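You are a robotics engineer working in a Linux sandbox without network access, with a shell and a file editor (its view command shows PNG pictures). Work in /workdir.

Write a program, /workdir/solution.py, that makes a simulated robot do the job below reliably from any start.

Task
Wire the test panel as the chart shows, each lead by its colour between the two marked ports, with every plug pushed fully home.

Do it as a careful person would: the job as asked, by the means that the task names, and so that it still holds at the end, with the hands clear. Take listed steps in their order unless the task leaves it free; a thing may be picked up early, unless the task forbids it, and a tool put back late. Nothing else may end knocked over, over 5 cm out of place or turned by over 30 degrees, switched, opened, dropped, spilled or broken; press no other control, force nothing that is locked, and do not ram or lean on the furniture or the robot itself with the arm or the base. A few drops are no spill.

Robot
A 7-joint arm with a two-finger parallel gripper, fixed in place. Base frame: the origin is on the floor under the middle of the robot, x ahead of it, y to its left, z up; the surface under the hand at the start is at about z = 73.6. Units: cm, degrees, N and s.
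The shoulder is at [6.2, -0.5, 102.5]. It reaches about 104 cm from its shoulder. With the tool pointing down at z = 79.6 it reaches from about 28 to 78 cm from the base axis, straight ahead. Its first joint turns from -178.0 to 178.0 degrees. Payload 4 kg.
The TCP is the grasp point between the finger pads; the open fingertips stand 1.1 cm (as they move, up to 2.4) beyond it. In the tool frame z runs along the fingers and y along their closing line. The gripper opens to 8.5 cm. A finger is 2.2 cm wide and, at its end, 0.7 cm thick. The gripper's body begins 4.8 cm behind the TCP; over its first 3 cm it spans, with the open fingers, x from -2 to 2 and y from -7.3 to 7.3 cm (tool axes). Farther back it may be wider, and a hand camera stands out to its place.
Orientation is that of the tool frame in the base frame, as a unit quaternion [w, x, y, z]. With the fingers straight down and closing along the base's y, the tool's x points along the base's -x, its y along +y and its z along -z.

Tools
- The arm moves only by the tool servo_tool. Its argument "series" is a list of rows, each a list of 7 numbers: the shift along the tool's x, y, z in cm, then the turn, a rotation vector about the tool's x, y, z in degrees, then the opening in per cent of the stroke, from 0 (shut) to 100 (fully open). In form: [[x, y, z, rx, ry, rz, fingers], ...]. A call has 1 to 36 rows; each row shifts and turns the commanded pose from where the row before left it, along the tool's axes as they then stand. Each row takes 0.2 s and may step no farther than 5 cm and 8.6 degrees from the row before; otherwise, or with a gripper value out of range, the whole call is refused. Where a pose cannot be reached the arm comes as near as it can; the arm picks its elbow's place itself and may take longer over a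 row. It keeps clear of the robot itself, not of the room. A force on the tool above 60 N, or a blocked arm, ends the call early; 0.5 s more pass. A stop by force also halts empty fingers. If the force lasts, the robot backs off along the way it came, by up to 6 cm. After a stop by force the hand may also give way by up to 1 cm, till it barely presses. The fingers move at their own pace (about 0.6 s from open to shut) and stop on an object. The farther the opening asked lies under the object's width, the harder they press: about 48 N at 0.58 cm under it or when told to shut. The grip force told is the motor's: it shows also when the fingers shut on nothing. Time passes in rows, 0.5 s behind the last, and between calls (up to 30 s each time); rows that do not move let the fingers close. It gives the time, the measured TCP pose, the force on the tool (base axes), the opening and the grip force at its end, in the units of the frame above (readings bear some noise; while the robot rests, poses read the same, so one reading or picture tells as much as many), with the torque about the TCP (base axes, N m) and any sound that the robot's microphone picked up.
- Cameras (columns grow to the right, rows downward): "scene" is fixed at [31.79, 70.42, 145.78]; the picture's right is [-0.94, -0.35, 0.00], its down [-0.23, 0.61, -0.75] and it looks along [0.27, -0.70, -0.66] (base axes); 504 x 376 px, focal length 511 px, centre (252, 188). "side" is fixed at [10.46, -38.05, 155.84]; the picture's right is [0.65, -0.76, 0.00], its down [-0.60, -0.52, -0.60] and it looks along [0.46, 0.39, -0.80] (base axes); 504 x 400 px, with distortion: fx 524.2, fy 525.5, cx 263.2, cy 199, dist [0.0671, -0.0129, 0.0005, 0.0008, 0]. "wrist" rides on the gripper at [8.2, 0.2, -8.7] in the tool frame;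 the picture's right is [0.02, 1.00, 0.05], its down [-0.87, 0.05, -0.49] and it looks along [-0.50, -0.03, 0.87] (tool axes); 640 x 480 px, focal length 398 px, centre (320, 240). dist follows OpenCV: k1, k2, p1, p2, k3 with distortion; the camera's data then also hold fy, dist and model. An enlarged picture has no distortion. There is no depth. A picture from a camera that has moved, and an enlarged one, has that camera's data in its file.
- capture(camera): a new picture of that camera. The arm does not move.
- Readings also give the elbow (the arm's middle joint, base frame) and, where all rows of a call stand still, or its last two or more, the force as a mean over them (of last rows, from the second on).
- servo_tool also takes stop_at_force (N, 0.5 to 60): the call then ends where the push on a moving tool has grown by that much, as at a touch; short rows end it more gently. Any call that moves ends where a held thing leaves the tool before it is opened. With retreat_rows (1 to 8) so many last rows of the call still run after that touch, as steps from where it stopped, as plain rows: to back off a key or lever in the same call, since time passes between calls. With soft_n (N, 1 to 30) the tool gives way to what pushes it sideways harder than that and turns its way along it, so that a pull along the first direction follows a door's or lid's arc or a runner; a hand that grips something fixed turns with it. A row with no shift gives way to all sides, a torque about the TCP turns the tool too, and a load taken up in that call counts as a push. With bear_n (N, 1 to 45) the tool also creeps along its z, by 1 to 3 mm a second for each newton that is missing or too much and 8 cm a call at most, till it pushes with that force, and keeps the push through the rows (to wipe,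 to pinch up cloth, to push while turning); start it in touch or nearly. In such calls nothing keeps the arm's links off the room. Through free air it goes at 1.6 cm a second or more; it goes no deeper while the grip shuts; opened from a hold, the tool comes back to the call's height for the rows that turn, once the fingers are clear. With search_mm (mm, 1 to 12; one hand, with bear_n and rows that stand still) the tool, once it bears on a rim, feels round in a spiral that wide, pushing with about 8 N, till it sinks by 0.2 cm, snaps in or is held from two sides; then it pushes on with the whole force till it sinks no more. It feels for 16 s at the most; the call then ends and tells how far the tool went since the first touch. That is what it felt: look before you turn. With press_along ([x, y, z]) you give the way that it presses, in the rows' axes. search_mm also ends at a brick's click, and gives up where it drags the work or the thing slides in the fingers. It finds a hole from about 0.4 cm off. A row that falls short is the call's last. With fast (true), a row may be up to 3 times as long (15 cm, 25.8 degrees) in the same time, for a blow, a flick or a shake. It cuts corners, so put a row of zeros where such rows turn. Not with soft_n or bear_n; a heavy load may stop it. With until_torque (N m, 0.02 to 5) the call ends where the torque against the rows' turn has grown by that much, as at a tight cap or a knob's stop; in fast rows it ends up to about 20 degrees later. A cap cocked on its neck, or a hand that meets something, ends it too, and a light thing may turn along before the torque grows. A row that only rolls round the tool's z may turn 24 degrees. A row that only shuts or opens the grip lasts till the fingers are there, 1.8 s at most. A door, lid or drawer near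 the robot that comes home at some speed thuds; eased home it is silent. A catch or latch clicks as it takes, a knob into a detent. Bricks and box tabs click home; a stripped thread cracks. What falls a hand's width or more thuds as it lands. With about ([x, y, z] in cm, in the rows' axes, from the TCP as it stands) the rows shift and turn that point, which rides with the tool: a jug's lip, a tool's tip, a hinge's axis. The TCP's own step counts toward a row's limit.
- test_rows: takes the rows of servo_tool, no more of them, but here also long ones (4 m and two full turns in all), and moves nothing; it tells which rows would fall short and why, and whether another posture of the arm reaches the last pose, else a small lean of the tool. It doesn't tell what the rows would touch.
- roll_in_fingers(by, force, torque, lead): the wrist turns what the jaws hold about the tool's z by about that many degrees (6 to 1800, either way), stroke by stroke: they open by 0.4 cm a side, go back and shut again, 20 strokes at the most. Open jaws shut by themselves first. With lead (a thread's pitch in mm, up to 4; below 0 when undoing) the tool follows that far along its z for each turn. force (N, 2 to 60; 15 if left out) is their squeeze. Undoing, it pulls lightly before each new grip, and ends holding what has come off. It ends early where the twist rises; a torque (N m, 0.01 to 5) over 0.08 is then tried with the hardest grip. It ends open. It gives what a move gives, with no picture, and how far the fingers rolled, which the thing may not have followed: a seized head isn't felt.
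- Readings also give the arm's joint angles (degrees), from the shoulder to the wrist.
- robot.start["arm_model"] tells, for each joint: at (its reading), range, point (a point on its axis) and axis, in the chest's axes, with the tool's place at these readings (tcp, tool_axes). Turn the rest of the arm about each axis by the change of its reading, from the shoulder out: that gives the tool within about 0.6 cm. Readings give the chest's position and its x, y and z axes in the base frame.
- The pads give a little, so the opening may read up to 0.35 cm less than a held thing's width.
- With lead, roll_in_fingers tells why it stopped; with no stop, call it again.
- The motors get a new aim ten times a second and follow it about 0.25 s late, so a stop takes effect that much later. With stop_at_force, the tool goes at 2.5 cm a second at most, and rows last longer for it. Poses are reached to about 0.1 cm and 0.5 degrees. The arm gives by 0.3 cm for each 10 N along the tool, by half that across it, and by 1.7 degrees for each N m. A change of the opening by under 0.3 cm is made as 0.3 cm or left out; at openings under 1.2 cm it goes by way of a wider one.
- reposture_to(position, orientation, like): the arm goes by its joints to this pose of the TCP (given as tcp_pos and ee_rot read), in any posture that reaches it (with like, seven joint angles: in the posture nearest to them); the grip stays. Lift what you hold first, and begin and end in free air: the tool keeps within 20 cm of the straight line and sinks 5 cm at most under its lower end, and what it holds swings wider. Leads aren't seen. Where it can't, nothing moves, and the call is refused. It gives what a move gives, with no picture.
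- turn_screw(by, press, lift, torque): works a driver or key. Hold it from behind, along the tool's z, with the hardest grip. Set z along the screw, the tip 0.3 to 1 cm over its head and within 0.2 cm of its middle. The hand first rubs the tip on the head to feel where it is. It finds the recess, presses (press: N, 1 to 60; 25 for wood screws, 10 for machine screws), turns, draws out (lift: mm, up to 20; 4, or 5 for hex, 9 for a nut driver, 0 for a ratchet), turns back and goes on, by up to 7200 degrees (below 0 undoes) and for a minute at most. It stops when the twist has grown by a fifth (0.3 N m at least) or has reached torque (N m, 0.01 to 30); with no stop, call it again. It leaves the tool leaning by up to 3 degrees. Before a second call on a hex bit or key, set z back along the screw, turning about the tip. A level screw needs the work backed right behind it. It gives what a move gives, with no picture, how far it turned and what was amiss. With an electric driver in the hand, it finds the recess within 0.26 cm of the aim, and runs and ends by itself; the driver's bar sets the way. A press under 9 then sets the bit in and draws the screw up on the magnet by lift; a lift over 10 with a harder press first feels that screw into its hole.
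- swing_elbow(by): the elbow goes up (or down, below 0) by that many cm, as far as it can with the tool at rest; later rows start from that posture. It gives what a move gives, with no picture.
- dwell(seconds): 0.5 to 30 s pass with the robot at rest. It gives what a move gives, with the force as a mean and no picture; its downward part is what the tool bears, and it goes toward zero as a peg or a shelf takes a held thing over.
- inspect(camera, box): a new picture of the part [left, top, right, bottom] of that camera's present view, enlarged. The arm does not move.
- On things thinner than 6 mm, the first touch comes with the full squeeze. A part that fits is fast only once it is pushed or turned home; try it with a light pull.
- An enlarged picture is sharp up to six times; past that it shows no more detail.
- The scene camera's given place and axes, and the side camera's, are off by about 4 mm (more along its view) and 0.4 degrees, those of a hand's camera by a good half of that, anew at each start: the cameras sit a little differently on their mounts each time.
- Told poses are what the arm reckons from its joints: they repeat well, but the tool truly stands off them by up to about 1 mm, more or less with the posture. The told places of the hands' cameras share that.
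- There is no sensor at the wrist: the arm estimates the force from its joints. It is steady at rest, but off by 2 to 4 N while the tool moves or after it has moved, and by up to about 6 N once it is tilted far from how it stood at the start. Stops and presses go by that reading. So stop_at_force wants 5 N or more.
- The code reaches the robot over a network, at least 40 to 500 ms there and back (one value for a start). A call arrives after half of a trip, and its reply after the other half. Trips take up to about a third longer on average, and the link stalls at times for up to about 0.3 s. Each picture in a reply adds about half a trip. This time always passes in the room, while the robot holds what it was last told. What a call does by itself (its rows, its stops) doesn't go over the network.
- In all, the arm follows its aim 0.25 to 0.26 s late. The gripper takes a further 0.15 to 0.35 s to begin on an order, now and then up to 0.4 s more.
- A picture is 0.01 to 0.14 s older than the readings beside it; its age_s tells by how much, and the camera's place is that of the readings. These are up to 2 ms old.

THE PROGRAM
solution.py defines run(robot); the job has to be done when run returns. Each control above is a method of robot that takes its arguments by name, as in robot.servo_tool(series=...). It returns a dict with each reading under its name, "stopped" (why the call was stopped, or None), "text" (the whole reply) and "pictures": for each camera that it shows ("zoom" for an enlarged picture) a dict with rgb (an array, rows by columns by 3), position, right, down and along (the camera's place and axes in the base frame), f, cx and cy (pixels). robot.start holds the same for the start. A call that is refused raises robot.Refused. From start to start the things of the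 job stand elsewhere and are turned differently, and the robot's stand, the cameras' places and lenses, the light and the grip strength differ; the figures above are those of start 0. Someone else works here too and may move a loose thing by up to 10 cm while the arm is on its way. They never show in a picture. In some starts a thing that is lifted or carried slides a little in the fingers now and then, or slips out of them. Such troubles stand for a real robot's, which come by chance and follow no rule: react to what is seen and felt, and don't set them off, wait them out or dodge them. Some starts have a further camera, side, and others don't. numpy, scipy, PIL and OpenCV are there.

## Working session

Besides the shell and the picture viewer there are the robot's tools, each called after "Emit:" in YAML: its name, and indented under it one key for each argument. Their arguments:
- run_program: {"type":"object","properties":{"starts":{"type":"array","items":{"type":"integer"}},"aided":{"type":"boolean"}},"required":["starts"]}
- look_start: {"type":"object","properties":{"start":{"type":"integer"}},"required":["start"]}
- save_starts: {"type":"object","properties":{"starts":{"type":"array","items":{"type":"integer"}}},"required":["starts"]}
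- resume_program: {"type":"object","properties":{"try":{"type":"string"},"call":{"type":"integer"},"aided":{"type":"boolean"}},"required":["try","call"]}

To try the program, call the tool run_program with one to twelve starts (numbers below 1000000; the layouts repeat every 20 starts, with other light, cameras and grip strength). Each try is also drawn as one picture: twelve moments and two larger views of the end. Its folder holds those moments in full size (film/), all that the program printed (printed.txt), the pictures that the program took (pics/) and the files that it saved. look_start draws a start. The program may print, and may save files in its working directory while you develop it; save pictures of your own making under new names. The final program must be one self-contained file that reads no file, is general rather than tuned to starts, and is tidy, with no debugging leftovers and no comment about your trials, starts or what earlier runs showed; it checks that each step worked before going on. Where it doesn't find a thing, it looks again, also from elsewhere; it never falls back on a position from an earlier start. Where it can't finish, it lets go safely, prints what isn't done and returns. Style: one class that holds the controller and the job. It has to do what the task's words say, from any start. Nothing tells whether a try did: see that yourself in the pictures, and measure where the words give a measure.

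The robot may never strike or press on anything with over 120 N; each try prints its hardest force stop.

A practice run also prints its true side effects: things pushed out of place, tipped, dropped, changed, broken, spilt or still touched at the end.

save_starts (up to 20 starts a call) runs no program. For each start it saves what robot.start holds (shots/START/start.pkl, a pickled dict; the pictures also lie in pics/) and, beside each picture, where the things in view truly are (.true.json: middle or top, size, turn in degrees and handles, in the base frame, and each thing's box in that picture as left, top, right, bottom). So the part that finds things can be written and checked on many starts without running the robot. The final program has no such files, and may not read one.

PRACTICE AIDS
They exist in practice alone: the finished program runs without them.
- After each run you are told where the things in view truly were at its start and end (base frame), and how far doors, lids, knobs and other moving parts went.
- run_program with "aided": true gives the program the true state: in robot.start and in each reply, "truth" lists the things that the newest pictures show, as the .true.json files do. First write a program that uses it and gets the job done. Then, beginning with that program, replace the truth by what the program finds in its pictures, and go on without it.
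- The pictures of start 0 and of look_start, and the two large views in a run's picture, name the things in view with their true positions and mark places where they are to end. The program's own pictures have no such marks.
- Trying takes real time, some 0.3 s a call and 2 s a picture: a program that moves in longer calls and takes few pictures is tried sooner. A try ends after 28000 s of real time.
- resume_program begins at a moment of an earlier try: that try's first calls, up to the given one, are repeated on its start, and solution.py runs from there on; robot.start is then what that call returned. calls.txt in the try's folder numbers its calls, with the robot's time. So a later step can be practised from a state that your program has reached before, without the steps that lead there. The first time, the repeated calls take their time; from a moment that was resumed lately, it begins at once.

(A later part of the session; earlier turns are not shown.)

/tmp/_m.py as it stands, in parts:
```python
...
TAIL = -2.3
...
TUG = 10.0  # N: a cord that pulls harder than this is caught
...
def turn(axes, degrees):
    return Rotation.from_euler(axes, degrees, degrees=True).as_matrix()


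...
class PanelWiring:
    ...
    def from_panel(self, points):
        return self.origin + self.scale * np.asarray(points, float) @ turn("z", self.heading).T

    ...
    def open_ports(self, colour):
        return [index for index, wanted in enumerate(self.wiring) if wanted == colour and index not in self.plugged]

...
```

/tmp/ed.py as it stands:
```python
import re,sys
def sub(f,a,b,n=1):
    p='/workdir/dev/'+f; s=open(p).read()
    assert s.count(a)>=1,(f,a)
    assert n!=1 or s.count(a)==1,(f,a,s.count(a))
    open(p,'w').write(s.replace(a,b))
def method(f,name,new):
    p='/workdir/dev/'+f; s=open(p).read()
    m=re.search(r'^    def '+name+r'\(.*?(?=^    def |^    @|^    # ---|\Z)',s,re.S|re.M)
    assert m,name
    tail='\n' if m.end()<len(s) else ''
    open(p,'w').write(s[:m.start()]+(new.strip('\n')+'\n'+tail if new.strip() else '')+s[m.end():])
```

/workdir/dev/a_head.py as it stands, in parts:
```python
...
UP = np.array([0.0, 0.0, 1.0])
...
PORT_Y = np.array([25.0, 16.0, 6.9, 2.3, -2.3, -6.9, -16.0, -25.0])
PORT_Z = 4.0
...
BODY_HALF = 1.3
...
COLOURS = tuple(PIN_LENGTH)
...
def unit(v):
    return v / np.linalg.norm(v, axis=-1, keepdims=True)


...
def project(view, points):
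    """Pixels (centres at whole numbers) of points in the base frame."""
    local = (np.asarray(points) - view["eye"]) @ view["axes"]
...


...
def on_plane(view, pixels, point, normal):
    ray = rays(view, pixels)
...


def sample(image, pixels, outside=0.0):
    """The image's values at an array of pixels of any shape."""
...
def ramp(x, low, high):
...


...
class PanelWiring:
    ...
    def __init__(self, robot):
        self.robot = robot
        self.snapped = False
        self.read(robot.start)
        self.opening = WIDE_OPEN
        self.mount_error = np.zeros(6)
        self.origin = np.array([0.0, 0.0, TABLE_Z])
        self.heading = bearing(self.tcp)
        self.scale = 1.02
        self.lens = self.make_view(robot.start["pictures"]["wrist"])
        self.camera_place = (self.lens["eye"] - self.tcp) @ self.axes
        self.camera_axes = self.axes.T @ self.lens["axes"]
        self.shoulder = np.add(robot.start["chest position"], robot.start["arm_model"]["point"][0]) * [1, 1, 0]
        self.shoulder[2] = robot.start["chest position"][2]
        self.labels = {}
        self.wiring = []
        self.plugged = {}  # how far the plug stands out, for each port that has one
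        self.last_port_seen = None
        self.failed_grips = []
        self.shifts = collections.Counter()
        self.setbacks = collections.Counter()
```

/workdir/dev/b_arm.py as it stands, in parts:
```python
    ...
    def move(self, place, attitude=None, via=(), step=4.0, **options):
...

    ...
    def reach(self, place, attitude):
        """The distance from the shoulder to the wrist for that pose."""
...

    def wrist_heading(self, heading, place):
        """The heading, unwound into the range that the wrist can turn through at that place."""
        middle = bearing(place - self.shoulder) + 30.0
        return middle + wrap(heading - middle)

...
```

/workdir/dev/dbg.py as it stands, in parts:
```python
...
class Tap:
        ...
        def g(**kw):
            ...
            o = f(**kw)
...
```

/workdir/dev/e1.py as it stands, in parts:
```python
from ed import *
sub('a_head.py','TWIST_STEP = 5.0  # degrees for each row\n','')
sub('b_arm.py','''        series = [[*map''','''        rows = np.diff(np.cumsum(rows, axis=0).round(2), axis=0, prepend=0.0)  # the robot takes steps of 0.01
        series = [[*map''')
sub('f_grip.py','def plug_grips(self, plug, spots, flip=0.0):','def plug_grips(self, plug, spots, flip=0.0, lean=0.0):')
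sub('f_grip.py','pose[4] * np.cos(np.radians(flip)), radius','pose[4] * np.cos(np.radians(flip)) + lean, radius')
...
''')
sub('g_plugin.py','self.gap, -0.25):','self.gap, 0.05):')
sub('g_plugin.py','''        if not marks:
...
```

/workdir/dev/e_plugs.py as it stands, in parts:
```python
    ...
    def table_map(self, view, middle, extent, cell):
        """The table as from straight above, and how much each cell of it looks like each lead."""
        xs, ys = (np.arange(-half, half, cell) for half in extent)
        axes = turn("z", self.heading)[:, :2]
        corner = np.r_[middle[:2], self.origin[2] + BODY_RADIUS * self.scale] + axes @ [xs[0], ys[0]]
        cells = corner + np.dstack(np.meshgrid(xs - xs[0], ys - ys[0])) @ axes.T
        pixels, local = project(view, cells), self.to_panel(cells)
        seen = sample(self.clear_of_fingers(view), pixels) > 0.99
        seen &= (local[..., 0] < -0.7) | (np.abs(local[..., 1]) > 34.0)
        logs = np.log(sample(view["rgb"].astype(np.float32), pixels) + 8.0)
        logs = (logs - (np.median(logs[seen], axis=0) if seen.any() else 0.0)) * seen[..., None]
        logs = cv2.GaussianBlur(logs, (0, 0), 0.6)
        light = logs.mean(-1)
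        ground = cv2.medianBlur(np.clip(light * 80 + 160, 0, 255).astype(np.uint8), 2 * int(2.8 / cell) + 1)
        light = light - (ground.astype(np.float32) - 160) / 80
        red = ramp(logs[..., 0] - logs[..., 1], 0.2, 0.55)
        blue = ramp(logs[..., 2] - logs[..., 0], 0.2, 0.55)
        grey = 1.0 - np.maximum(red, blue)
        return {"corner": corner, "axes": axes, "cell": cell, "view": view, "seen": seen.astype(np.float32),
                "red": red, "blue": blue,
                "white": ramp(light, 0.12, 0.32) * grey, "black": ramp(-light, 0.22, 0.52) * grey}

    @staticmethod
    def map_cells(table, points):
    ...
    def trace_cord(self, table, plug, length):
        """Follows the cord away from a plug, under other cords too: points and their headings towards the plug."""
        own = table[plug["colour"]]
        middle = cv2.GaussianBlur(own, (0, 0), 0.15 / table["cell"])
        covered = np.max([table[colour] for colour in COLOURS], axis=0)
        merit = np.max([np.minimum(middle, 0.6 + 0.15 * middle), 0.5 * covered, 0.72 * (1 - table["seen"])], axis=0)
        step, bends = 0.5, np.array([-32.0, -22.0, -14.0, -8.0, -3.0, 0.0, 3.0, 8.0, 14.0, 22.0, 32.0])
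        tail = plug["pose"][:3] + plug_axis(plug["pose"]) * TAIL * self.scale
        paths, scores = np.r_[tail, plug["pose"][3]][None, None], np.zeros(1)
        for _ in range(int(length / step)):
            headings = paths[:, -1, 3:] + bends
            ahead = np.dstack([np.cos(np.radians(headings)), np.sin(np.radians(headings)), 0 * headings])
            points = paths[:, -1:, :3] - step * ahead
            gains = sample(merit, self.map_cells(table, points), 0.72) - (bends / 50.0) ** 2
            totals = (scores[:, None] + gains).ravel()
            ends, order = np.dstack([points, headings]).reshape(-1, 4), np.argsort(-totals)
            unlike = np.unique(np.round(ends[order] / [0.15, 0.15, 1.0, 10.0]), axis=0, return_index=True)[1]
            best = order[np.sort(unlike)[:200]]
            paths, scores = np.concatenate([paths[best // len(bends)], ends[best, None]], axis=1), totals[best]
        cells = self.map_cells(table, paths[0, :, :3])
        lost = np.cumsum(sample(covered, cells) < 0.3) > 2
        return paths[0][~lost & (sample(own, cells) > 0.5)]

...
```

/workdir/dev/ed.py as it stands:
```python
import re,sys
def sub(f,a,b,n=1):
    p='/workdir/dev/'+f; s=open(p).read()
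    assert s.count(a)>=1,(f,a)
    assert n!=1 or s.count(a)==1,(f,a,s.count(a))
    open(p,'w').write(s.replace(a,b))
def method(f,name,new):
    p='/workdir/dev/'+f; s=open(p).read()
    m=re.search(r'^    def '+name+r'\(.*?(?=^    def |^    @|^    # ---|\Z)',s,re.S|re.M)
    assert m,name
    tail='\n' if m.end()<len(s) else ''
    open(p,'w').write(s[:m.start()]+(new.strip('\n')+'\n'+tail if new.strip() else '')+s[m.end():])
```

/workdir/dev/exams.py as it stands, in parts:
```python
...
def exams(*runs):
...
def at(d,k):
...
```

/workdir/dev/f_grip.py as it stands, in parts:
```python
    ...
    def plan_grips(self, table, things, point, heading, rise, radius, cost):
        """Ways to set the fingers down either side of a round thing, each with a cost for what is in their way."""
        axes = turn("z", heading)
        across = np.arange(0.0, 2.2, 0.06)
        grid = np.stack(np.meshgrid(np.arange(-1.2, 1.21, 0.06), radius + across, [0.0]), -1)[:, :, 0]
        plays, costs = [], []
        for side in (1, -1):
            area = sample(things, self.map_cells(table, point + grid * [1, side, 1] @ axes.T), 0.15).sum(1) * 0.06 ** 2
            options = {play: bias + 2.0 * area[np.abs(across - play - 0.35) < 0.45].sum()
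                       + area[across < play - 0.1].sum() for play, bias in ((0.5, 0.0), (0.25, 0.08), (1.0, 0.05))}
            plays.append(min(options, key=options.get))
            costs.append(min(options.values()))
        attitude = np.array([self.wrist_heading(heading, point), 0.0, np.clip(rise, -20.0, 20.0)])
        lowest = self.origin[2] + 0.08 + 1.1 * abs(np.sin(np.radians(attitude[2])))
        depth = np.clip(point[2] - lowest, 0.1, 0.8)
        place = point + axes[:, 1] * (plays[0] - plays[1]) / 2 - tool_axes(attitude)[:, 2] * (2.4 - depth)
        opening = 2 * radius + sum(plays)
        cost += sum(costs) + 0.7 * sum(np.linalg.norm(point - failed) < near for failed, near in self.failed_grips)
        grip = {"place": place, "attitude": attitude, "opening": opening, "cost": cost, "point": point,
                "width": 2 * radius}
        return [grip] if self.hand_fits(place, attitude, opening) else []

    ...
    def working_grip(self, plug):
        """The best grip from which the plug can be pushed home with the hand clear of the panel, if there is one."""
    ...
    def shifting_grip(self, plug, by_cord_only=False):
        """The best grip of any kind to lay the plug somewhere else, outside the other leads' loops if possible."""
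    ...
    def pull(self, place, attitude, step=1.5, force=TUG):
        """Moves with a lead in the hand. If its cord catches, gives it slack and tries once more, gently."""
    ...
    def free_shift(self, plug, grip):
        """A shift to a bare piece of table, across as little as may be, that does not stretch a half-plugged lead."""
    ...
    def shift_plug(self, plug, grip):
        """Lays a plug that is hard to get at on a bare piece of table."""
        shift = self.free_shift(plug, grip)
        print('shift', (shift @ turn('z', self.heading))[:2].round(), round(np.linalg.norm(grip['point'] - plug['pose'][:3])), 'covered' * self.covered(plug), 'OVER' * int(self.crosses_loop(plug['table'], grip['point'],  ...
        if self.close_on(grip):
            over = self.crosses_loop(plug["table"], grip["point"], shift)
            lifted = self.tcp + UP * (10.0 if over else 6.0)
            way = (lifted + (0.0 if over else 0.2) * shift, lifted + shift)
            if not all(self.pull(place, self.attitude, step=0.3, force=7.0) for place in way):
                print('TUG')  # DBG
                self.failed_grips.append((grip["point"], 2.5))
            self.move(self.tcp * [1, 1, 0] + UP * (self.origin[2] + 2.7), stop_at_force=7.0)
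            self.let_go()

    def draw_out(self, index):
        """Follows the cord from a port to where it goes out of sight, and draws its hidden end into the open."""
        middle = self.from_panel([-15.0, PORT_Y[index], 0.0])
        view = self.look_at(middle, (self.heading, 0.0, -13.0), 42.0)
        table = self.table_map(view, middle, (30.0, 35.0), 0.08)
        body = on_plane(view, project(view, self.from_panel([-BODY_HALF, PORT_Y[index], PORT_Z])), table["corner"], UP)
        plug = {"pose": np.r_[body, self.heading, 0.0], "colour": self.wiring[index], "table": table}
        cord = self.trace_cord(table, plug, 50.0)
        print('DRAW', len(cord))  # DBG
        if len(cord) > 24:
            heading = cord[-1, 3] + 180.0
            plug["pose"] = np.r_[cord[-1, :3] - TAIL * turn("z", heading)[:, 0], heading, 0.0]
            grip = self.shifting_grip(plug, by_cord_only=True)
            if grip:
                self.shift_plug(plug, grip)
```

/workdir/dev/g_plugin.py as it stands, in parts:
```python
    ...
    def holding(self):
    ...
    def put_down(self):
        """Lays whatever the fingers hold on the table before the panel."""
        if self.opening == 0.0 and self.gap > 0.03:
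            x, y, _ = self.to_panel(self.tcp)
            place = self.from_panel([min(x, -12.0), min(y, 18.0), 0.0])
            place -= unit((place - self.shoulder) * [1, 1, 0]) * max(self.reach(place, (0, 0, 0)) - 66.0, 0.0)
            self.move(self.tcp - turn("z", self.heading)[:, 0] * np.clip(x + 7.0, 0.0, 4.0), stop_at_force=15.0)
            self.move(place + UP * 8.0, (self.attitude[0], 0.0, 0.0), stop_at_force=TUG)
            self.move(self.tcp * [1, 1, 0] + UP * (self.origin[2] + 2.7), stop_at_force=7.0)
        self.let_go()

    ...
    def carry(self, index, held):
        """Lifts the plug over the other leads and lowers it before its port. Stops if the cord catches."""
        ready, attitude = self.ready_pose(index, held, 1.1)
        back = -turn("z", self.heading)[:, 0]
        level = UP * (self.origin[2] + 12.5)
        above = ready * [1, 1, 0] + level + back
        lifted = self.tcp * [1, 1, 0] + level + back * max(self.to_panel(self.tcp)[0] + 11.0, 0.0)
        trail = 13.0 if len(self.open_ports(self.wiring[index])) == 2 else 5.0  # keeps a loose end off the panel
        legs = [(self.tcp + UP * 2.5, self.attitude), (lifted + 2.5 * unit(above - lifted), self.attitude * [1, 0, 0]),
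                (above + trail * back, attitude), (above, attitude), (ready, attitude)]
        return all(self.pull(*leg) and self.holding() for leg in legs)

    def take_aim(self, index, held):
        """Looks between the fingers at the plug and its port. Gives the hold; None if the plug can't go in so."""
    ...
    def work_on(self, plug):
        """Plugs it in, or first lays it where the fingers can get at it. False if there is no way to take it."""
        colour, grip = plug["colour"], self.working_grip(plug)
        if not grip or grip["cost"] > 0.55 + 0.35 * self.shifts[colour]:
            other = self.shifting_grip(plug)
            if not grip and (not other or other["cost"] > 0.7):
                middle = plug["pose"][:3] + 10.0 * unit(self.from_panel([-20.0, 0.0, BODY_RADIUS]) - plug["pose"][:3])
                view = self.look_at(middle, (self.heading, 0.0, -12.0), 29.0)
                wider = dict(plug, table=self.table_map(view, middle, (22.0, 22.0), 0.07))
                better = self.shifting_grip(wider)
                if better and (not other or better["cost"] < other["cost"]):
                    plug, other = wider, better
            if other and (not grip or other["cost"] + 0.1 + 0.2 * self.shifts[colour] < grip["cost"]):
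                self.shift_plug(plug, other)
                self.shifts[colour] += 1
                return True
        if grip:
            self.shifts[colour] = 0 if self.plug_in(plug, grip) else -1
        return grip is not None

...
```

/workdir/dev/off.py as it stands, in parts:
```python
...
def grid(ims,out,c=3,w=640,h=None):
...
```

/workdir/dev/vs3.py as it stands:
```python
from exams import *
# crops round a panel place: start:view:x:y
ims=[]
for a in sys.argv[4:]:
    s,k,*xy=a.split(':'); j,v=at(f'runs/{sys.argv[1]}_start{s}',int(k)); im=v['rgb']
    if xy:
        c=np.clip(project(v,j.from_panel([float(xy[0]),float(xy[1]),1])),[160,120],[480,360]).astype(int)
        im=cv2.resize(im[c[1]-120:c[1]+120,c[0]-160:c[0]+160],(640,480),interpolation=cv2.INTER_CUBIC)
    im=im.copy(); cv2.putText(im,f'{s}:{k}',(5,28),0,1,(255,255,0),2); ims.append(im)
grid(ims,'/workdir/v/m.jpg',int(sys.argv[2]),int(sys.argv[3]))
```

View /workdir/v/m.jpg

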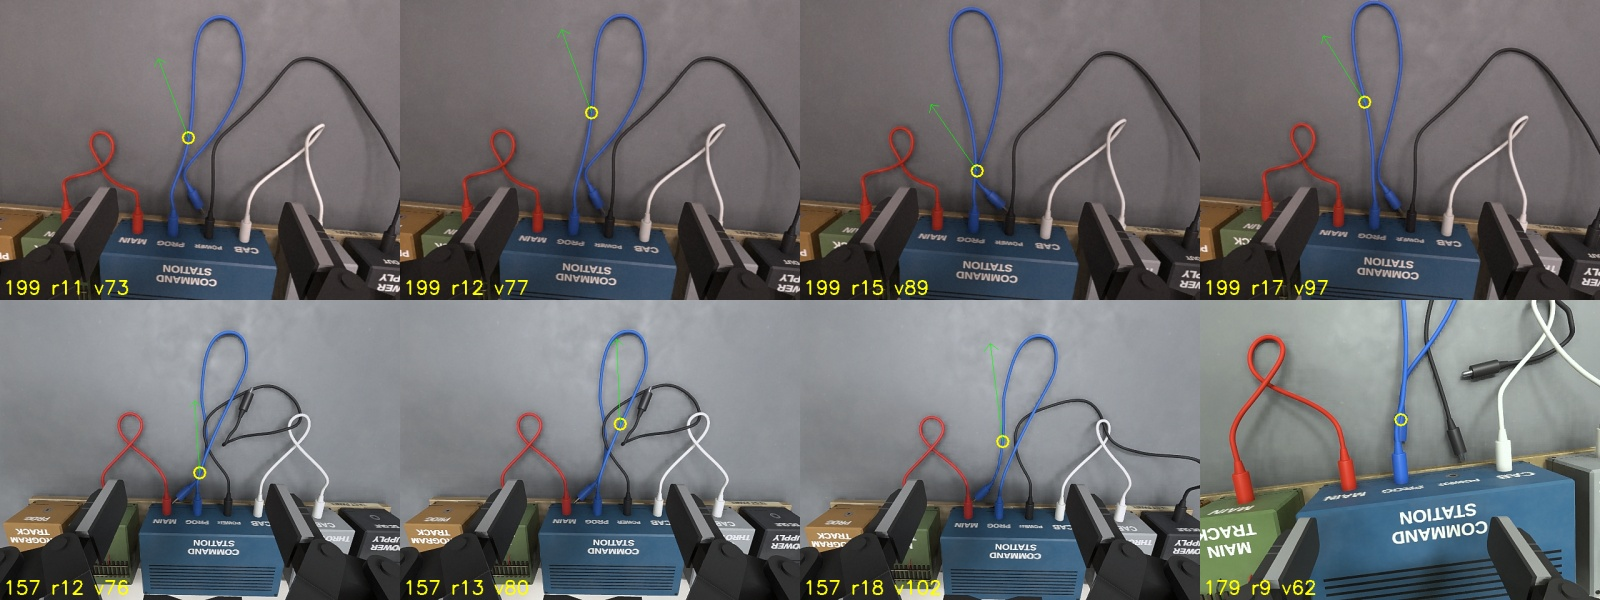

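```bash
cd /workdir && cat > dev/t1.py <<'E'
from ed import *
sub('e_plugs.py','''        return {"corner": corner, "axes": axes, "cell": cell, "view": view, "seen": seen.astype(np.float32),
                "red": red, "blue": blue,
                "white": ramp(light, 0.12, 0.32) * grey, "black": ramp(-light, 0.22, 0.52) * grey}
''','''        table = {"corner": corner, "axes": axes, "cell": cell, "view": view, "seen": seen.astype(np.float32),
                 "red": red, "blue": blue,
                 "white": ramp(light, 0.12, 0.32) * grey, "black": ramp(-light, 0.22, 0.52) * grey}
        self.mark_tethers(table)
        return table

    def seated_plug(self, table, index):
        """The plug in that port, where it appears on the map."""
        view, body = table["view"], self.from_panel([-BODY_HALF, PORT_Y[index], PORT_Z])
        pose = np.r_[on_plane(view, project(view, body), table["corner"], UP), self.heading, 0.0]
        return {"pose": pose, "colour": self.wiring[index], "table": table}

    def mark_tethers(self, table):
        """Marks the stretch of each half-plugged lead that is too near its port to be pulled on."""
        table["tether"] = np.zeros_like(table["seen"])
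        for index in self.plugged:
            if self.open_ports(self.wiring[index]):
                plug = self.seated_plug(table, index)
                cord = self.trace_cord(table, plug, 16.0)[:, :3]
                if len(cord) and np.linalg.norm(cord[0] - plug["pose"][:3]) < 6.0:
                    cv2.polylines(table["tether"], [np.int32(np.round(self.map_cells(table, cord)))], False, 1.0,
                                  int(0.7 / table["cell"]))
''')
sub('e_plugs.py','''        step, bends = 0.5,''','''        merit -= 0.07 * table["tether"]
        for snag in self.snags[plug["colour"]]:
            cv2.circle(merit, [round(at) for at in self.map_cells(table, snag)], int(1.2 / table["cell"]), 0.0, -1)
        step, bends = 0.5,''')
sub('a_head.py','''        self.shifts =''','''        self.snags = {colour: [] for colour in COLOURS}  # where a lead would not follow a pull
        self.shifts =''')
sub('f_grip.py','''                self.failed_grips.append((grip["point"], 2.5))
''','''                self.failed_grips.append((grip["point"], 1.5))
                self.snags[plug["colour"]].append(grip["point"])
''')
sub('f_grip.py','''        grip = {"place": place,''','''        between = point + np.mgrid[-1:1:9j, -radius:radius:5j, 0:0:1j].reshape(3, -1).T @ axes.T
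        cost += 0.8 * sample(table["tether"], self.map_cells(table, between)).max()
        grip = {"place": place,''')
sub('f_grip.py','''        body = on_plane(view, project(view, self.from_panel([-BODY_HALF, PORT_Y[index], PORT_Z])), table["corner"], UP)
        plug = {"pose": np.r_[body, self.heading, 0.0], "colour": self.wiring[index], "table": table}
''','''        plug = self.seated_plug(table, index)
''')
E
./py dev/t1.py; cat > dev/t2.py <<'E'
from exams import *
ims=[]
X=list(exams('032_start199','032_start157','032_start179','032_start155'))
for s,k,snags in ((199,73,0),(199,77,0),(199,89,0),(199,97,0),(157,76,0),(157,80,0),(179,62,0),(179,58,0)):
    d=f'runs/032_start{s}'; _,ke,c,pose=[x for x in X if x[0]==d and x[1]<=k][-1]
    j,v=at(d,k)
    t=j.table_map(v,pose[:3],(18,18),0.06) if ke==k else j.table_map(v,pose[:3]+10*unit(j.from_panel([-20,0,.65])-pose[:3]),(22,22),0.07)
    p=dict(pose=pose,colour=c,table=t); g=j.shifting_grip(p); w=j.working_grip(p); im=v['rgb'].copy()
    r,q=np.nonzero(t['tether'][::5,::5])
    for u in project(v,t['corner']+np.c_[q,r]*5*t['cell']@t['axes'].T): cv2.circle(im,tuple(map(int,u)),1,(255,0,255),-1)
    for u in project(v,j.trace_cord(t,p,18)[:,:3]): cv2.circle(im,tuple(map(int,u)),2,(0,255,0),-1)
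    a=project(v,g['point']); b=project(v,g['point']+j.free_shift(p,g))
    cv2.circle(im,tuple(map(int,a)),9,(255,255,0),2); cv2.arrowedLine(im,tuple(map(int,a)),tuple(map(int,b)),(255,255,0),1)
    cv2.putText(im,f"{s}:{k} {g['cost']:.2f} w {w['cost'] if w else 9:.2f}",(5,470),0,1,(255,255,0),2); ims.append(im)
grid(ims,'v/m.jpg',4,400)
E
./py dev/t2.py; ./rd 032_start157 6 | grep -v "view" | cut -c1-175 | head -22
```

```text
=== round 6 [1, 2, 3] call 177
 . t449.4 [51.04 13.69 100.77] [-7.3 0.1 -12.9] F [3. 0.1 0.3] gap 8.51 0.0 J [-18 57 -85 68 -134 -104 -61] 
POSTURE
 . t453.0 [46.39 12.4 103.21] [15.2 0. -0.2] F [1.8 2.1 -1. ] gap 8.51 0.1 J [-18 25 -52 88 -160 -77 -21] 
 . t457.9 [55.8 30.76 86.72] [165. 0.3 -12.1] F [1.1 0.1 -0.1] gap 8.51 0.0 J [6 59 -65 80 -114 -75 87] 
 . t459.4 [58.43 40.29 86.79] [164.8 -0.3 -12.1] F [1.4 -0.9 -1.5] gap 8.51 0.1 J [20 65 -63 58 -113 -82 93] 
examine black [59.363 39.693 73.788 163.707 -1.223] 0.9908033567020895 height 0.023599662257768106 None
 . t461.6 [60.33 39.5 82.62] [164.1 0.1 3.3] F [0.8 0.3 -0.2] gap 2.23 0.0 J [20 75 -67 38 -120 -89 109] 
 . t464.4 [60.49 39.35 77.43] [163.5 0. 3.2] F [0.8 1.1 -0.1] gap 2.23 0.1 J [19 78 -66 42 -119 -84 107] 
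 . t466.2 [60.39 39.42 75.7 ] [163.5 0. 3.2] F [1.7 -0.3 1.7] gap 2.23 0.0 J [19 80 -66 42 -118 -83 107] 
grip {'cost': 0.04111681436123327, 'place': array([60.389, 39.394, 75.68 ]), 'attitude': array([163.707, 0. , 3.277]), 'opening': 2.2497918252651017, 'point': array([60.286, 3
 . t467.9 [60.38 39.41 75.72] [163.5 0. 3.2] F [2.2 -0.4 1.8] gap 1.21 47.6 J [19 80 -66 42 -118 -83 107] 
 . t470.3 [60.36 39.34 78.17] [163.5 0. 3.2] F [1.1 -0.4 1.2] gap 1.21 47.3 J [19 78 -66 42 -119 -85 107] 
 . t474.1 [62.36 40.95 85.62] [163.6 -0.2 0.1] F [0.6 -0.4 -1.4] gap 1.21 47.2 J [25 74 -66 29 -119 -93 112] 
 . t476.1 [62.19 41.87 85.53] [129.5 3.8 0.8] F [2.8 -0.9 0.8] gap 1.21 47.9 J [36 79 -63 3 -118 -103 91] ['out of reach, approached as far as the arm can: row 6 (row 6: joint
 . t476.9 [62.19 41.78 85.52] [125.9 3.9 0.8] F [3.1 0. -0.4] gap 1.21 47.9 J [35 79 -63 5 -119 -103 86] ['out of reach, approached as far as the arm can: row 1 (row 1: joint 
 . t477.8 [62.19 41.82 85.27] [122.7 4.1 1.1] F [1.3 -0.2 0.1] gap 1.21 47.9 J [36 80 -63 1 -119 -104 85] ['out of reach, approached as far as the arm can: row 1 (row 1: joint
 # fit [-0.032 -0.015 -0.003 -0.009] 0.85 [-0.063 -0.018 0.031 0.189] 0.85
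held black 46 [-0.976 -0.015 1.985 -4.475] None
 # port 0 []
NOPORT46
FAIL 1.21 None
```

View /workdir/v/m.jpg

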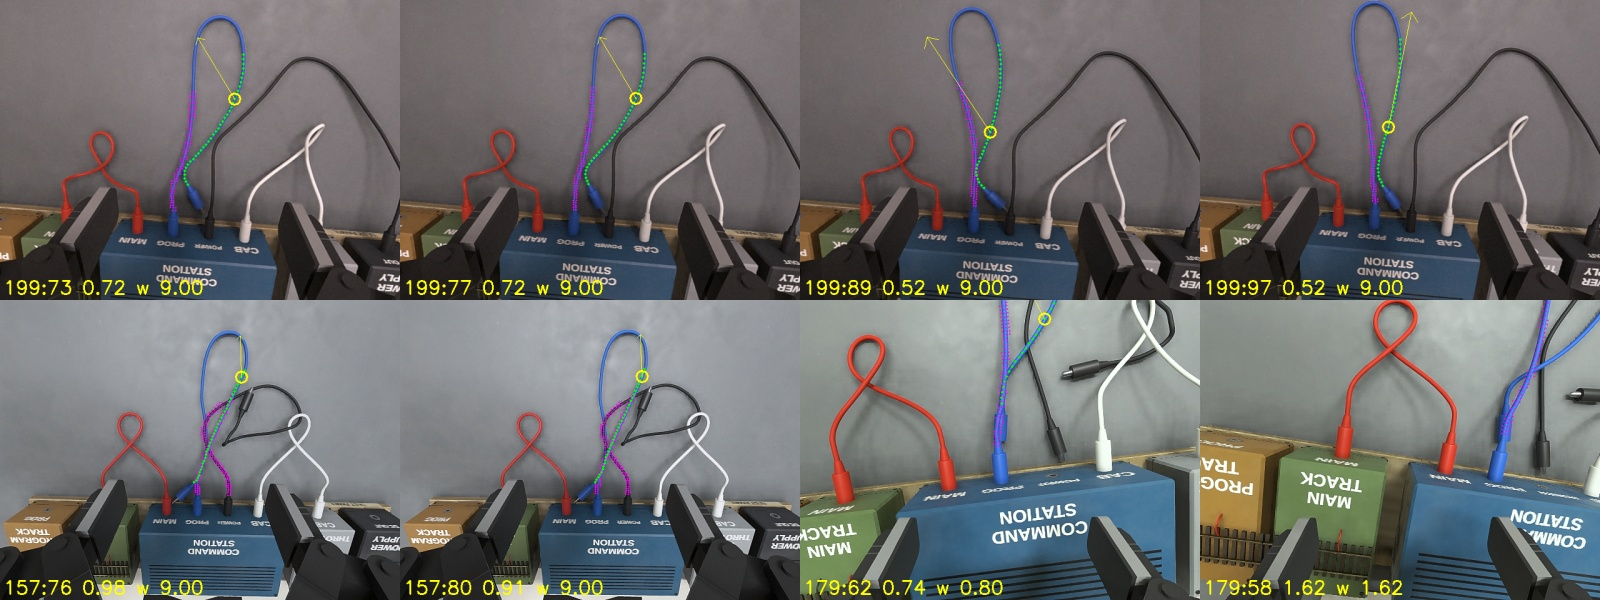

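```bash
cd /workdir && cat > dev/t1.py <<'E'
from ed import *
sub('e_plugs.py','''        merit -= 0.07 * table["tether"]
        for snag in self.snags[plug["colour"]]:
            cv2.circle(merit, [round(at) for at in self.map_cells(table, snag)], int(1.2 / table["cell"]), 0.0, -1)
''','''        weight = 1.0 - 0.25 * table["tether"]
        for snag in self.snags[plug["colour"]]:  # what would not follow a pull is likely to come from the port
            cell = [round(at) for at in self.map_cells(table, snag)]
            cv2.circle(weight, cell, int(1.2 / table["cell"]), 2.0 if plug.get("seated") else 0.0, -1)
        merit *= weight
''')
sub('e_plugs.py','''"colour": self.wiring[index], "table": table}''','''"colour": self.wiring[index], "table": table, "seated": True}''')
sub('f_grip.py','''            plug["pose"] = np.r_[cord[-1, :3] - TAIL * turn("z", heading)[:, 0], heading, 0.0]
''','''            plug.update(pose=np.r_[cord[-1, :3] - TAIL * turn("z", heading)[:, 0], heading, 0.0], seated=False)
''')
sub('e_plugs.py','weight = 1.0 - 0.25 * table["tether"]','weight = 1.0 - (0.0 if plug.get("seated") else 0.25) * table["tether"]')
sub('f_grip.py','cost += 0.8 * sample(table["tether"]','cost += 1.2 * sample(table["tether"]')
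sub('g_plugin.py','if not grip and (not other or other["cost"] > 0.7):','if min(option["cost"] if option else np.inf for option in (grip, other)) > 0.7:')
sub('b_arm.py','''    def wrist_heading(''','''    def drawn_in(self, place):
        """The place, moved towards the robot until the upright hand reaches it with some room to spare."""
        return place - unit((place - self.shoulder) * [1, 1, 0]) * max(self.reach(place, (0, 0, 0)) - 67.0, 0.0)

    def wrist_heading(''')
sub('g_plugin.py','''            place = self.from_panel([min(x, -12.0), min(y, 18.0), 0.0])
            place -= unit((place - self.shoulder) * [1, 1, 0]) * max(self.reach(place, (0, 0, 0)) - 66.0, 0.0)
''','''            place = self.drawn_in(self.from_panel([min(x, -12.0), min(y, 18.0), 8.0]))
''')
sub('g_plugin.py','self.move(place + UP * 8.0, (self.attitude[0], 0.0, 0.0), stop_at_force=TUG)','self.move(place, self.attitude * [1, 0, 0], stop_at_force=TUG)')
sub('g_plugin.py','''        legs = [(self.tcp + UP * 2.5, self.attitude), (lifted + 2.5 * unit(above - lifted), self.attitude * [1, 0, 0]),
                (above + trail * back, attitude), (above, attitude), (ready, attitude)]
        return all(self.pull(*leg) and self.holding() for leg in legs)
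''','''        legs = [(self.tcp + UP * 2.5, self.attitude),
                (self.drawn_in(lifted + 2.5 * unit(above - lifted)), self.attitude * [1, 0, 0]),
                (self.drawn_in(above + trail * back), attitude * [1, 0, 0]), (above, attitude), (ready, attitude)]
        return all(self.pull(*leg) and self.holding() for leg in legs) and np.linalg.norm(ready - self.tcp) < 1.0
''')
E
./py dev/t1.py; sed -i 's/((199,73,0).*(179,58,0))/((199,73,0),(157,76,0),(157,80,0),(157,98,0))/' dev/t2.py; ./py dev/t2.py; cp v/m.jpg v/m1.jpg; ./br2 runs/032_start155 | grep TUG; ./py dev/vs3.py 032 4 400 154:49 199:22 199:23 179:24; ./py - <<'E'
import cv2,numpy as np
cv2.imwrite('v/m.jpg',np.vstack([cv2.imread('v/m1.jpg'),cv2.imread('v/m.jpg')]))
E
```

```text
ok7 r9 c277 v55: s2 ex-red shift [ 0. -7.] 8 covered G(1.0,0.1) CAUGHT CAUGHT TUG
```

View /workdir/v/m.jpg

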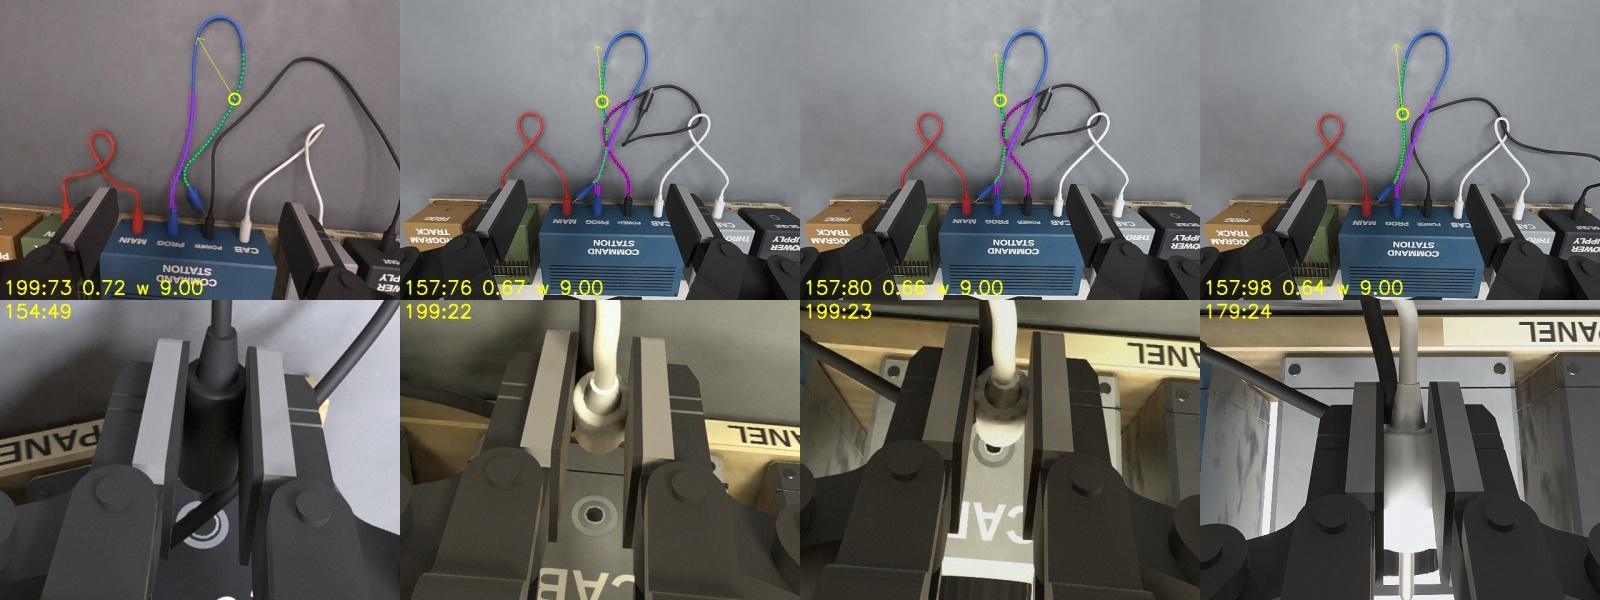

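```bash
cd /workdir && ls && wc -l dev/*.py | tail -40 && cat mk mkfinal && cat dev/a_head.py dev/b_arm.py
```

```text
__pycache__
br
br2
br3
dev
mk
mkfinal
mkx
pics
py
rd
runs
shots
solution.py
start0
v
   152 dev/a_head.py
   142 dev/b_arm.py
    37 dev/base.py
    38 dev/brief.py
   253 dev/c_panel.py
    13 dev/charts.py
    30 dev/clear.py
    19 dev/col.py
    39 dev/dbg.py
    31 dev/e1.py
    35 dev/e2.py
   274 dev/e_plugs.py
    12 dev/ed.py
    15 dev/exams.py
   182 dev/f_grip.py
     4 dev/full.py
   347 dev/g_plugin.py
    18 dev/gv.py
    14 dev/inj.py
    12 dev/mont.py
    12 dev/mounts.py
    35 dev/off.py
    10 dev/pushes.py
    22 dev/restore.py
     8 dev/side.py
    35 dev/t1.py
    15 dev/t2.py
    43 dev/t3.py
    22 dev/tri.py
    16 dev/truth.py
    11 dev/tugs.py
     9 dev/vs.py
     9 dev/vs2.py
    10 dev/vs3.py
    16 dev/x1.py
    24 dev/xbase.py
  1964 total
#!/bin/bash
cd /workdir; cat dev/[a-z]_*.py dev/dbg.py dev/$1.py > solution.py; python3 -m py_compile solution.py; date
#!/bin/bash
cd /workdir; { cat dev/[a-z]_*.py | grep -v '# DBG$'; printf '\n\ndef run(robot):\n    PanelWiring(robot).run()\n'; } > solution.py; python3 -m py_compile solution.py; date
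"""Wires the test panel: reads the chart, then plugs each lead into its two ports."""
import collections
import itertools

import cv2
import numpy as np
from scipy import ndimage
from scipy.optimize import least_squares
from scipy.spatial.transform import Rotation

UP = np.array([0.0, 0.0, 1.0])
TABLE_Z = 73.8  # only for the first looks; the survey of the panel measures it

# The panel at scale 1, in cm. Its frame: x into the front face, y to the left, z up from the table.
PORT_Y = np.array([25.0, 16.0, 6.9, 2.3, -2.3, -6.9, -16.0, -25.0])
PORT_Z = 4.0
BOXES = {"teal": (-10.0, 10.0, 8.5), "green": (-20.0, -12.0, 7.0), "orange": (-29.0, -21.0, 7.0)}
LABEL_Z = 6.05
FACE_CELL = 0.04
BOX_HUES = {"teal": (-0.86, 0.51), "green": (-0.36, -0.93), "orange": (0.55, -0.83)}

# A plug at scale 1, along its axis from the middle of its body towards the pin.
BODY_RADIUS = 0.65
BODY_HALF = 1.3
TAIL = -2.3
PIN_LENGTH = {"white": 1.4, "red": 1.4, "black": 0.95, "blue": 1.4}
PIN_RADIUS = {"white": 0.17, "red": 0.17, "black": 0.27, "blue": 0.17}
COLOURS = tuple(PIN_LENGTH)
CONTRAST = {"white": (0.33, 0.34, 0.33), "black": (-0.33, -0.34, -0.33),
            "red": (0.7, -0.5, -0.2), "blue": (-0.6, -0.1, 0.7)}

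# The arm, in cm.
HAND_LENGTH = 31.0
NEAR_REACH = 26.0
EASY_REACH = 69.0
FULL_REACH = 72.0
WIDE_OPEN = 8.5
SAFE_HEIGHT = 13.5

TUG = 10.0  # N: a cord that pulls harder than this is caught
HOME_GAP = 0.04  # cm: a plug that stands out farther is not home
MAX_ROUNDS = 50
MAX_SETBACKS = 12


def unit(v):
    return v / np.linalg.norm(v, axis=-1, keepdims=True)


def wrap(degrees):
    return (degrees + 180.0) % 360.0 - 180.0


def bearing(v):
    return float(np.degrees(np.arctan2(v[1], v[0])))


def turn(axes, degrees):
    return Rotation.from_euler(axes, degrees, degrees=True).as_matrix()


def tool_axes(attitude):
    """Tool axes for (heading, roll, pitch). At zero the fingers point down, with the camera behind."""
    heading, roll, pitch = attitude
    return turn("ZXY", [heading, roll, -pitch]) @ np.diag([-1.0, 1.0, -1.0])


def finger_reach(gap):
    """How far the fingertips stand beyond the TCP at that opening."""
    return float(np.interp(gap, [0.0, 1.3, 2.8, 4.0, 6.0, 8.5], [2.43, 2.4, 2.31, 2.18, 1.83, 1.1]))


def plug_axis(pose):
    heading, rise = np.radians(pose[3:5])
    return np.array([np.cos(heading) * np.cos(rise), np.sin(heading) * np.cos(rise), np.sin(rise)])


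def same_plug(pose, other):
    along, across, _ = np.abs((other[:3] - pose[:3]) @ turn("z", pose[3]))
    return along < 2.2 and across < 1.0


def project(view, points):
    """Pixels (centres at whole numbers) of points in the base frame."""
    local = (np.asarray(points) - view["eye"]) @ view["axes"]
    return local[..., :2] / np.maximum(local[..., 2:], 1e-3) * view["f"] + view["centre"]


def rays(view, pixels):
    flat = (np.asarray(pixels, float) - view["centre"]) / view["f"]
    return unit(np.concatenate([flat, np.ones_like(flat[..., :1])], -1) @ view["axes"].T)


def on_plane(view, pixels, point, normal):
    ray = rays(view, pixels)
    return view["eye"] + ray * (((point - view["eye"]) @ normal) / (ray @ normal))[..., None]


def sample(image, pixels, outside=0.0):
    """The image's values at an array of pixels of any shape."""
    flat = np.asarray(pixels, np.float32).reshape(-1, 2)
    count = len(flat)
    flat = np.pad(flat, ((0, -count % 1024), (0, 0))).reshape(-1, 1024, 2)
    values = cv2.remap(image, flat, None, cv2.INTER_LINEAR, borderValue=(outside,) * 4)
    return values.reshape((-1,) + image.shape[2:])[:count].reshape(np.shape(pixels)[:-1] + image.shape[2:])


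def ramp(x, low, high):
    return np.clip((x - low) / (high - low), 0.0, 1.0)


def disc(radius):
    return cv2.getStructuringElement(cv2.MORPH_ELLIPSE, (2 * round(radius) + 1,) * 2)


def log_colour(rgb, blur):
    """Logarithms of the colours, relative to the picture's prevailing colour."""
    logs = np.log(cv2.GaussianBlur(rgb.astype(np.float32), (0, 0), blur) + 8.0)
    return logs - np.median(logs[::4, ::4].reshape(-1, 3), axis=0)


def peaks(score, floor, spacing):
    """Indices of the local maxima above the floor, best first."""
    found = np.argwhere((score >= ndimage.maximum_filter(score, spacing)) & (score > floor))
    return found[np.argsort(-score[tuple(found.T)])]


class PanelWiring:
    """The arm's controller and the wiring job."""

    def __init__(self, robot):
        self.robot = robot
        self.snapped = False
        self.read(robot.start)
        self.opening = WIDE_OPEN
        self.mount_error = np.zeros(6)
        self.origin = np.array([0.0, 0.0, TABLE_Z])
        self.heading = bearing(self.tcp)
        self.scale = 1.02
        self.lens = self.make_view(robot.start["pictures"]["wrist"])
        self.camera_place = (self.lens["eye"] - self.tcp) @ self.axes
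        self.camera_axes = self.axes.T @ self.lens["axes"]
        self.shoulder = np.add(robot.start["chest position"], robot.start["arm_model"]["point"][0]) * [1, 1, 0]
        self.shoulder[2] = robot.start["chest position"][2]
        self.labels = {}
        self.wiring = []
        self.plugged = {}  # how far the plug stands out, for each port that has one
        self.last_port_seen = None
        self.failed_grips = []
        self.snags = {colour: [] for colour in COLOURS}  # where a lead would not follow a pull
        self.shifts = collections.Counter()
        self.setbacks = collections.Counter()

    # ------------------------------------------------------------------ the arm

    def read(self, reply):
        self.tcp = np.array(reply["tcp_pos"], float)
        self.axes = Rotation.from_quat(np.roll(reply["ee_rot"], -1)).as_matrix()
        self.force = np.array(reply["contact_force"], float)
        self.gap = reply["finger_gap"]
        self.joints = np.array(reply["joint angles"], float)
        self.stopped = reply["stopped"]
        self.snapped |= "snap" in str(reply.get("heard"))
        angles = Rotation.from_matrix(self.axes @ np.diag([-1.0, 1.0, -1.0])).as_euler("ZXY", degrees=True)
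        wound = bearing(self.tcp) + 1.1 * (self.joints[6] + 35.0)
        self.attitude = np.array([wound + wrap(angles[0] - wound), angles[1], -angles[2]])

    def servo(self, rows, **options):
        """Runs rows of shifts and turns; False if the robot stopped them."""
        rows = np.diff(np.cumsum(rows, axis=0).round(2), axis=0, prepend=0.0)  # the robot takes steps of 0.01
        series = [[*map(float, row), float(np.clip(self.opening / 0.085, 0, 100))] for row in rows]
        for first in range(0, len(series), 36):
            self.read(self.robot.servo_tool(series=series[first:first + 36], **options))
            if self.stopped:
                return False
        return True

    def rows_through(self, waypoints, step):
        rows, place, attitude = [], self.tcp, self.attitude
        for goal, goal_attitude in waypoints:
            shift, change = goal - place, np.asarray(goal_attitude, float) - attitude
            count = int(max(np.linalg.norm(shift) / step, np.abs(change).sum() / 8.0)) + 1
            for index in range(count):
                before, after = (tool_axes(attitude + change * (index + k) / count) for k in (0, 1))
                spin = Rotation.from_matrix(before.T @ after).as_rotvec(degrees=True)
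                rows.append([*(shift / count @ before), *spin])
            place, attitude = goal, attitude + change
        return rows

    def move(self, place, attitude=None, via=(), step=4.0, **options):
        goal = (np.asarray(place, float), self.attitude if attitude is None else attitude)
        return self.servo(self.rows_through([*via, goal], step), **options)

    def settle(self, place, attitude, within):
        """Takes out what a move has left over."""
        for _ in range(3):
            if np.abs(place - self.tcp).max() < within:
                break
            self.move(self.tcp + 0.8 * (place - self.tcp), attitude)

    def travel(self, place, attitude):
        """Moves the empty hand, first rising clear of the panel and the leads."""
        rise = self.origin[2] + SAFE_HEIGHT - self.tcp[2]
        if rise > 1.5:
            self.move(self.tcp + UP * rise)
        if not self.well_postured():
            print('POSTURE')  # DBG
            self.take_posture()
        return self.move(place, attitude)

    def reach(self, place, attitude):
        """The distance from the shoulder to the wrist for that pose."""
        return np.linalg.norm(place - HAND_LENGTH * tool_axes(attitude)[:, 2] - self.shoulder)

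    def drawn_in(self, place):
        """The place, moved towards the robot until the upright hand reaches it with some room to spare."""
        return place - unit((place - self.shoulder) * [1, 1, 0]) * max(self.reach(place, (0, 0, 0)) - 67.0, 0.0)

    def wrist_heading(self, heading, place):
        """The heading, unwound into the range that the wrist can turn through at that place."""
        middle = bearing(place - self.shoulder) + 30.0
        return middle + wrap(heading - middle)

    def set_fingers(self, opening):
        self.opening = opening
        return self.servo(np.zeros((3, 6)))

    def take_posture(self):
        """Draws the hand back, with the elbow to the right and the wrist so that it can turn a plug either way."""
        azimuth = bearing(self.tcp)
        like = [azimuth - 30.0, 25.0, -45.0, 88.0, -160.0, -78.0, -25.0]
        for pitch, height in ((0, 30), (45, 40), (45, 40), (25, 36), (60, 48), (60, 48), (0, 38), (0, 30)):
            place = turn("z", azimuth) @ [48.0 + pitch / 4, 0.0, self.origin[2] + height]
            quaternion = np.roll(Rotation.from_matrix(tool_axes((azimuth, 0.0, pitch))).as_quat(), 1)
            try:
                self.read(self.robot.reposture_to(position=place.tolist(), orientation=quaternion.tolist(), like=like))
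            except self.robot.Refused:
                print('REFUSED', pitch)  # DBG
                self.move(place, (self.attitude[0] + wrap(azimuth - self.attitude[0]), 0.0, pitch))
            if self.well_postured():
                return

    def well_postured(self):
        return -85.0 < self.joints[2] < -10.0 and self.joints[4] < 0.0 and self.joints[5] < 0.0

    # ------------------------------------------------------------------ the cameras

    def make_view(self, picture, on_hand=True):
        view = {"rgb": np.asarray(picture["rgb"]), "f": picture["f"],
                "centre": np.array([picture["cx"], picture["cy"]]) - 0.5,
                "eye": np.array(picture["position"], float),
                "axes": np.column_stack([picture[key] for key in ("right", "down", "along")])}
        if on_hand:
            view.update(told=(view["eye"], view["axes"]), tcp=self.tcp, tool=self.axes, gap=self.gap)
            view = self.corrected(view, self.mount_error)
        return view

    @staticmethod
    def corrected(view, error):
        """The view with the hand camera shifted and turned on its bracket."""
        eye, axes = view["told"]
        twist = Rotation.from_rotvec(view["tool"] @ error[3:], degrees=True).as_matrix()
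        return dict(view, eye=eye + view["tool"] @ error[:3], axes=twist @ axes)

    def look(self):
        return self.make_view(self.robot.capture(camera="wrist")["pictures"]["wrist"])

    def viewpoint(self, target, attitude, distance):
        """A pose from which the camera sees the target a little off the fingers, leaning where it has to."""
        aim = self.camera_place + distance * self.camera_axes @ unit(np.array([0.0, -0.1, 1.0]))
        outward = np.radians(bearing(target - self.shoulder) - attitude[0])
        for lean in sorted(range(-30, 50, 2), key=abs):
            leant = np.add(attitude, [0.0, lean * np.sin(outward), lean * np.cos(outward)])
            place = target - tool_axes(leant) @ aim
            place[2] = max(place[2], self.origin[2] + SAFE_HEIGHT + 4.0 * abs(np.sin(np.radians(leant[1]))))
            if NEAR_REACH + 3.0 < self.reach(place, leant) < EASY_REACH:
                break
        return place, leant

    def look_at(self, target, attitude, distance):
        self.travel(*self.viewpoint(target, attitude, distance))
        return self.look()

    def enlarge(self, target, width):
        """An enlarged picture of what the hand camera sees round the target, that many cm wide."""
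        view = dict(self.lens, eye=self.tcp + self.axes @ self.camera_place, axes=self.axes @ self.camera_axes)
        return self.zoom(project(view, target), width * view["f"] / np.linalg.norm(target - view["eye"]))

    def zoom(self, pixel, width):
        size = np.array(self.lens["rgb"].shape[1::-1])
        half = 0.5 * size * np.clip(width / size[0], 0.2, 1.0)
        middle = np.clip(pixel, half, size - half)
        box = [int(round(edge)) for edge in (*(middle - half), *(middle + half))]
        return self.make_view(self.robot.inspect(camera="wrist", box=box)["pictures"]["zoom"])
```

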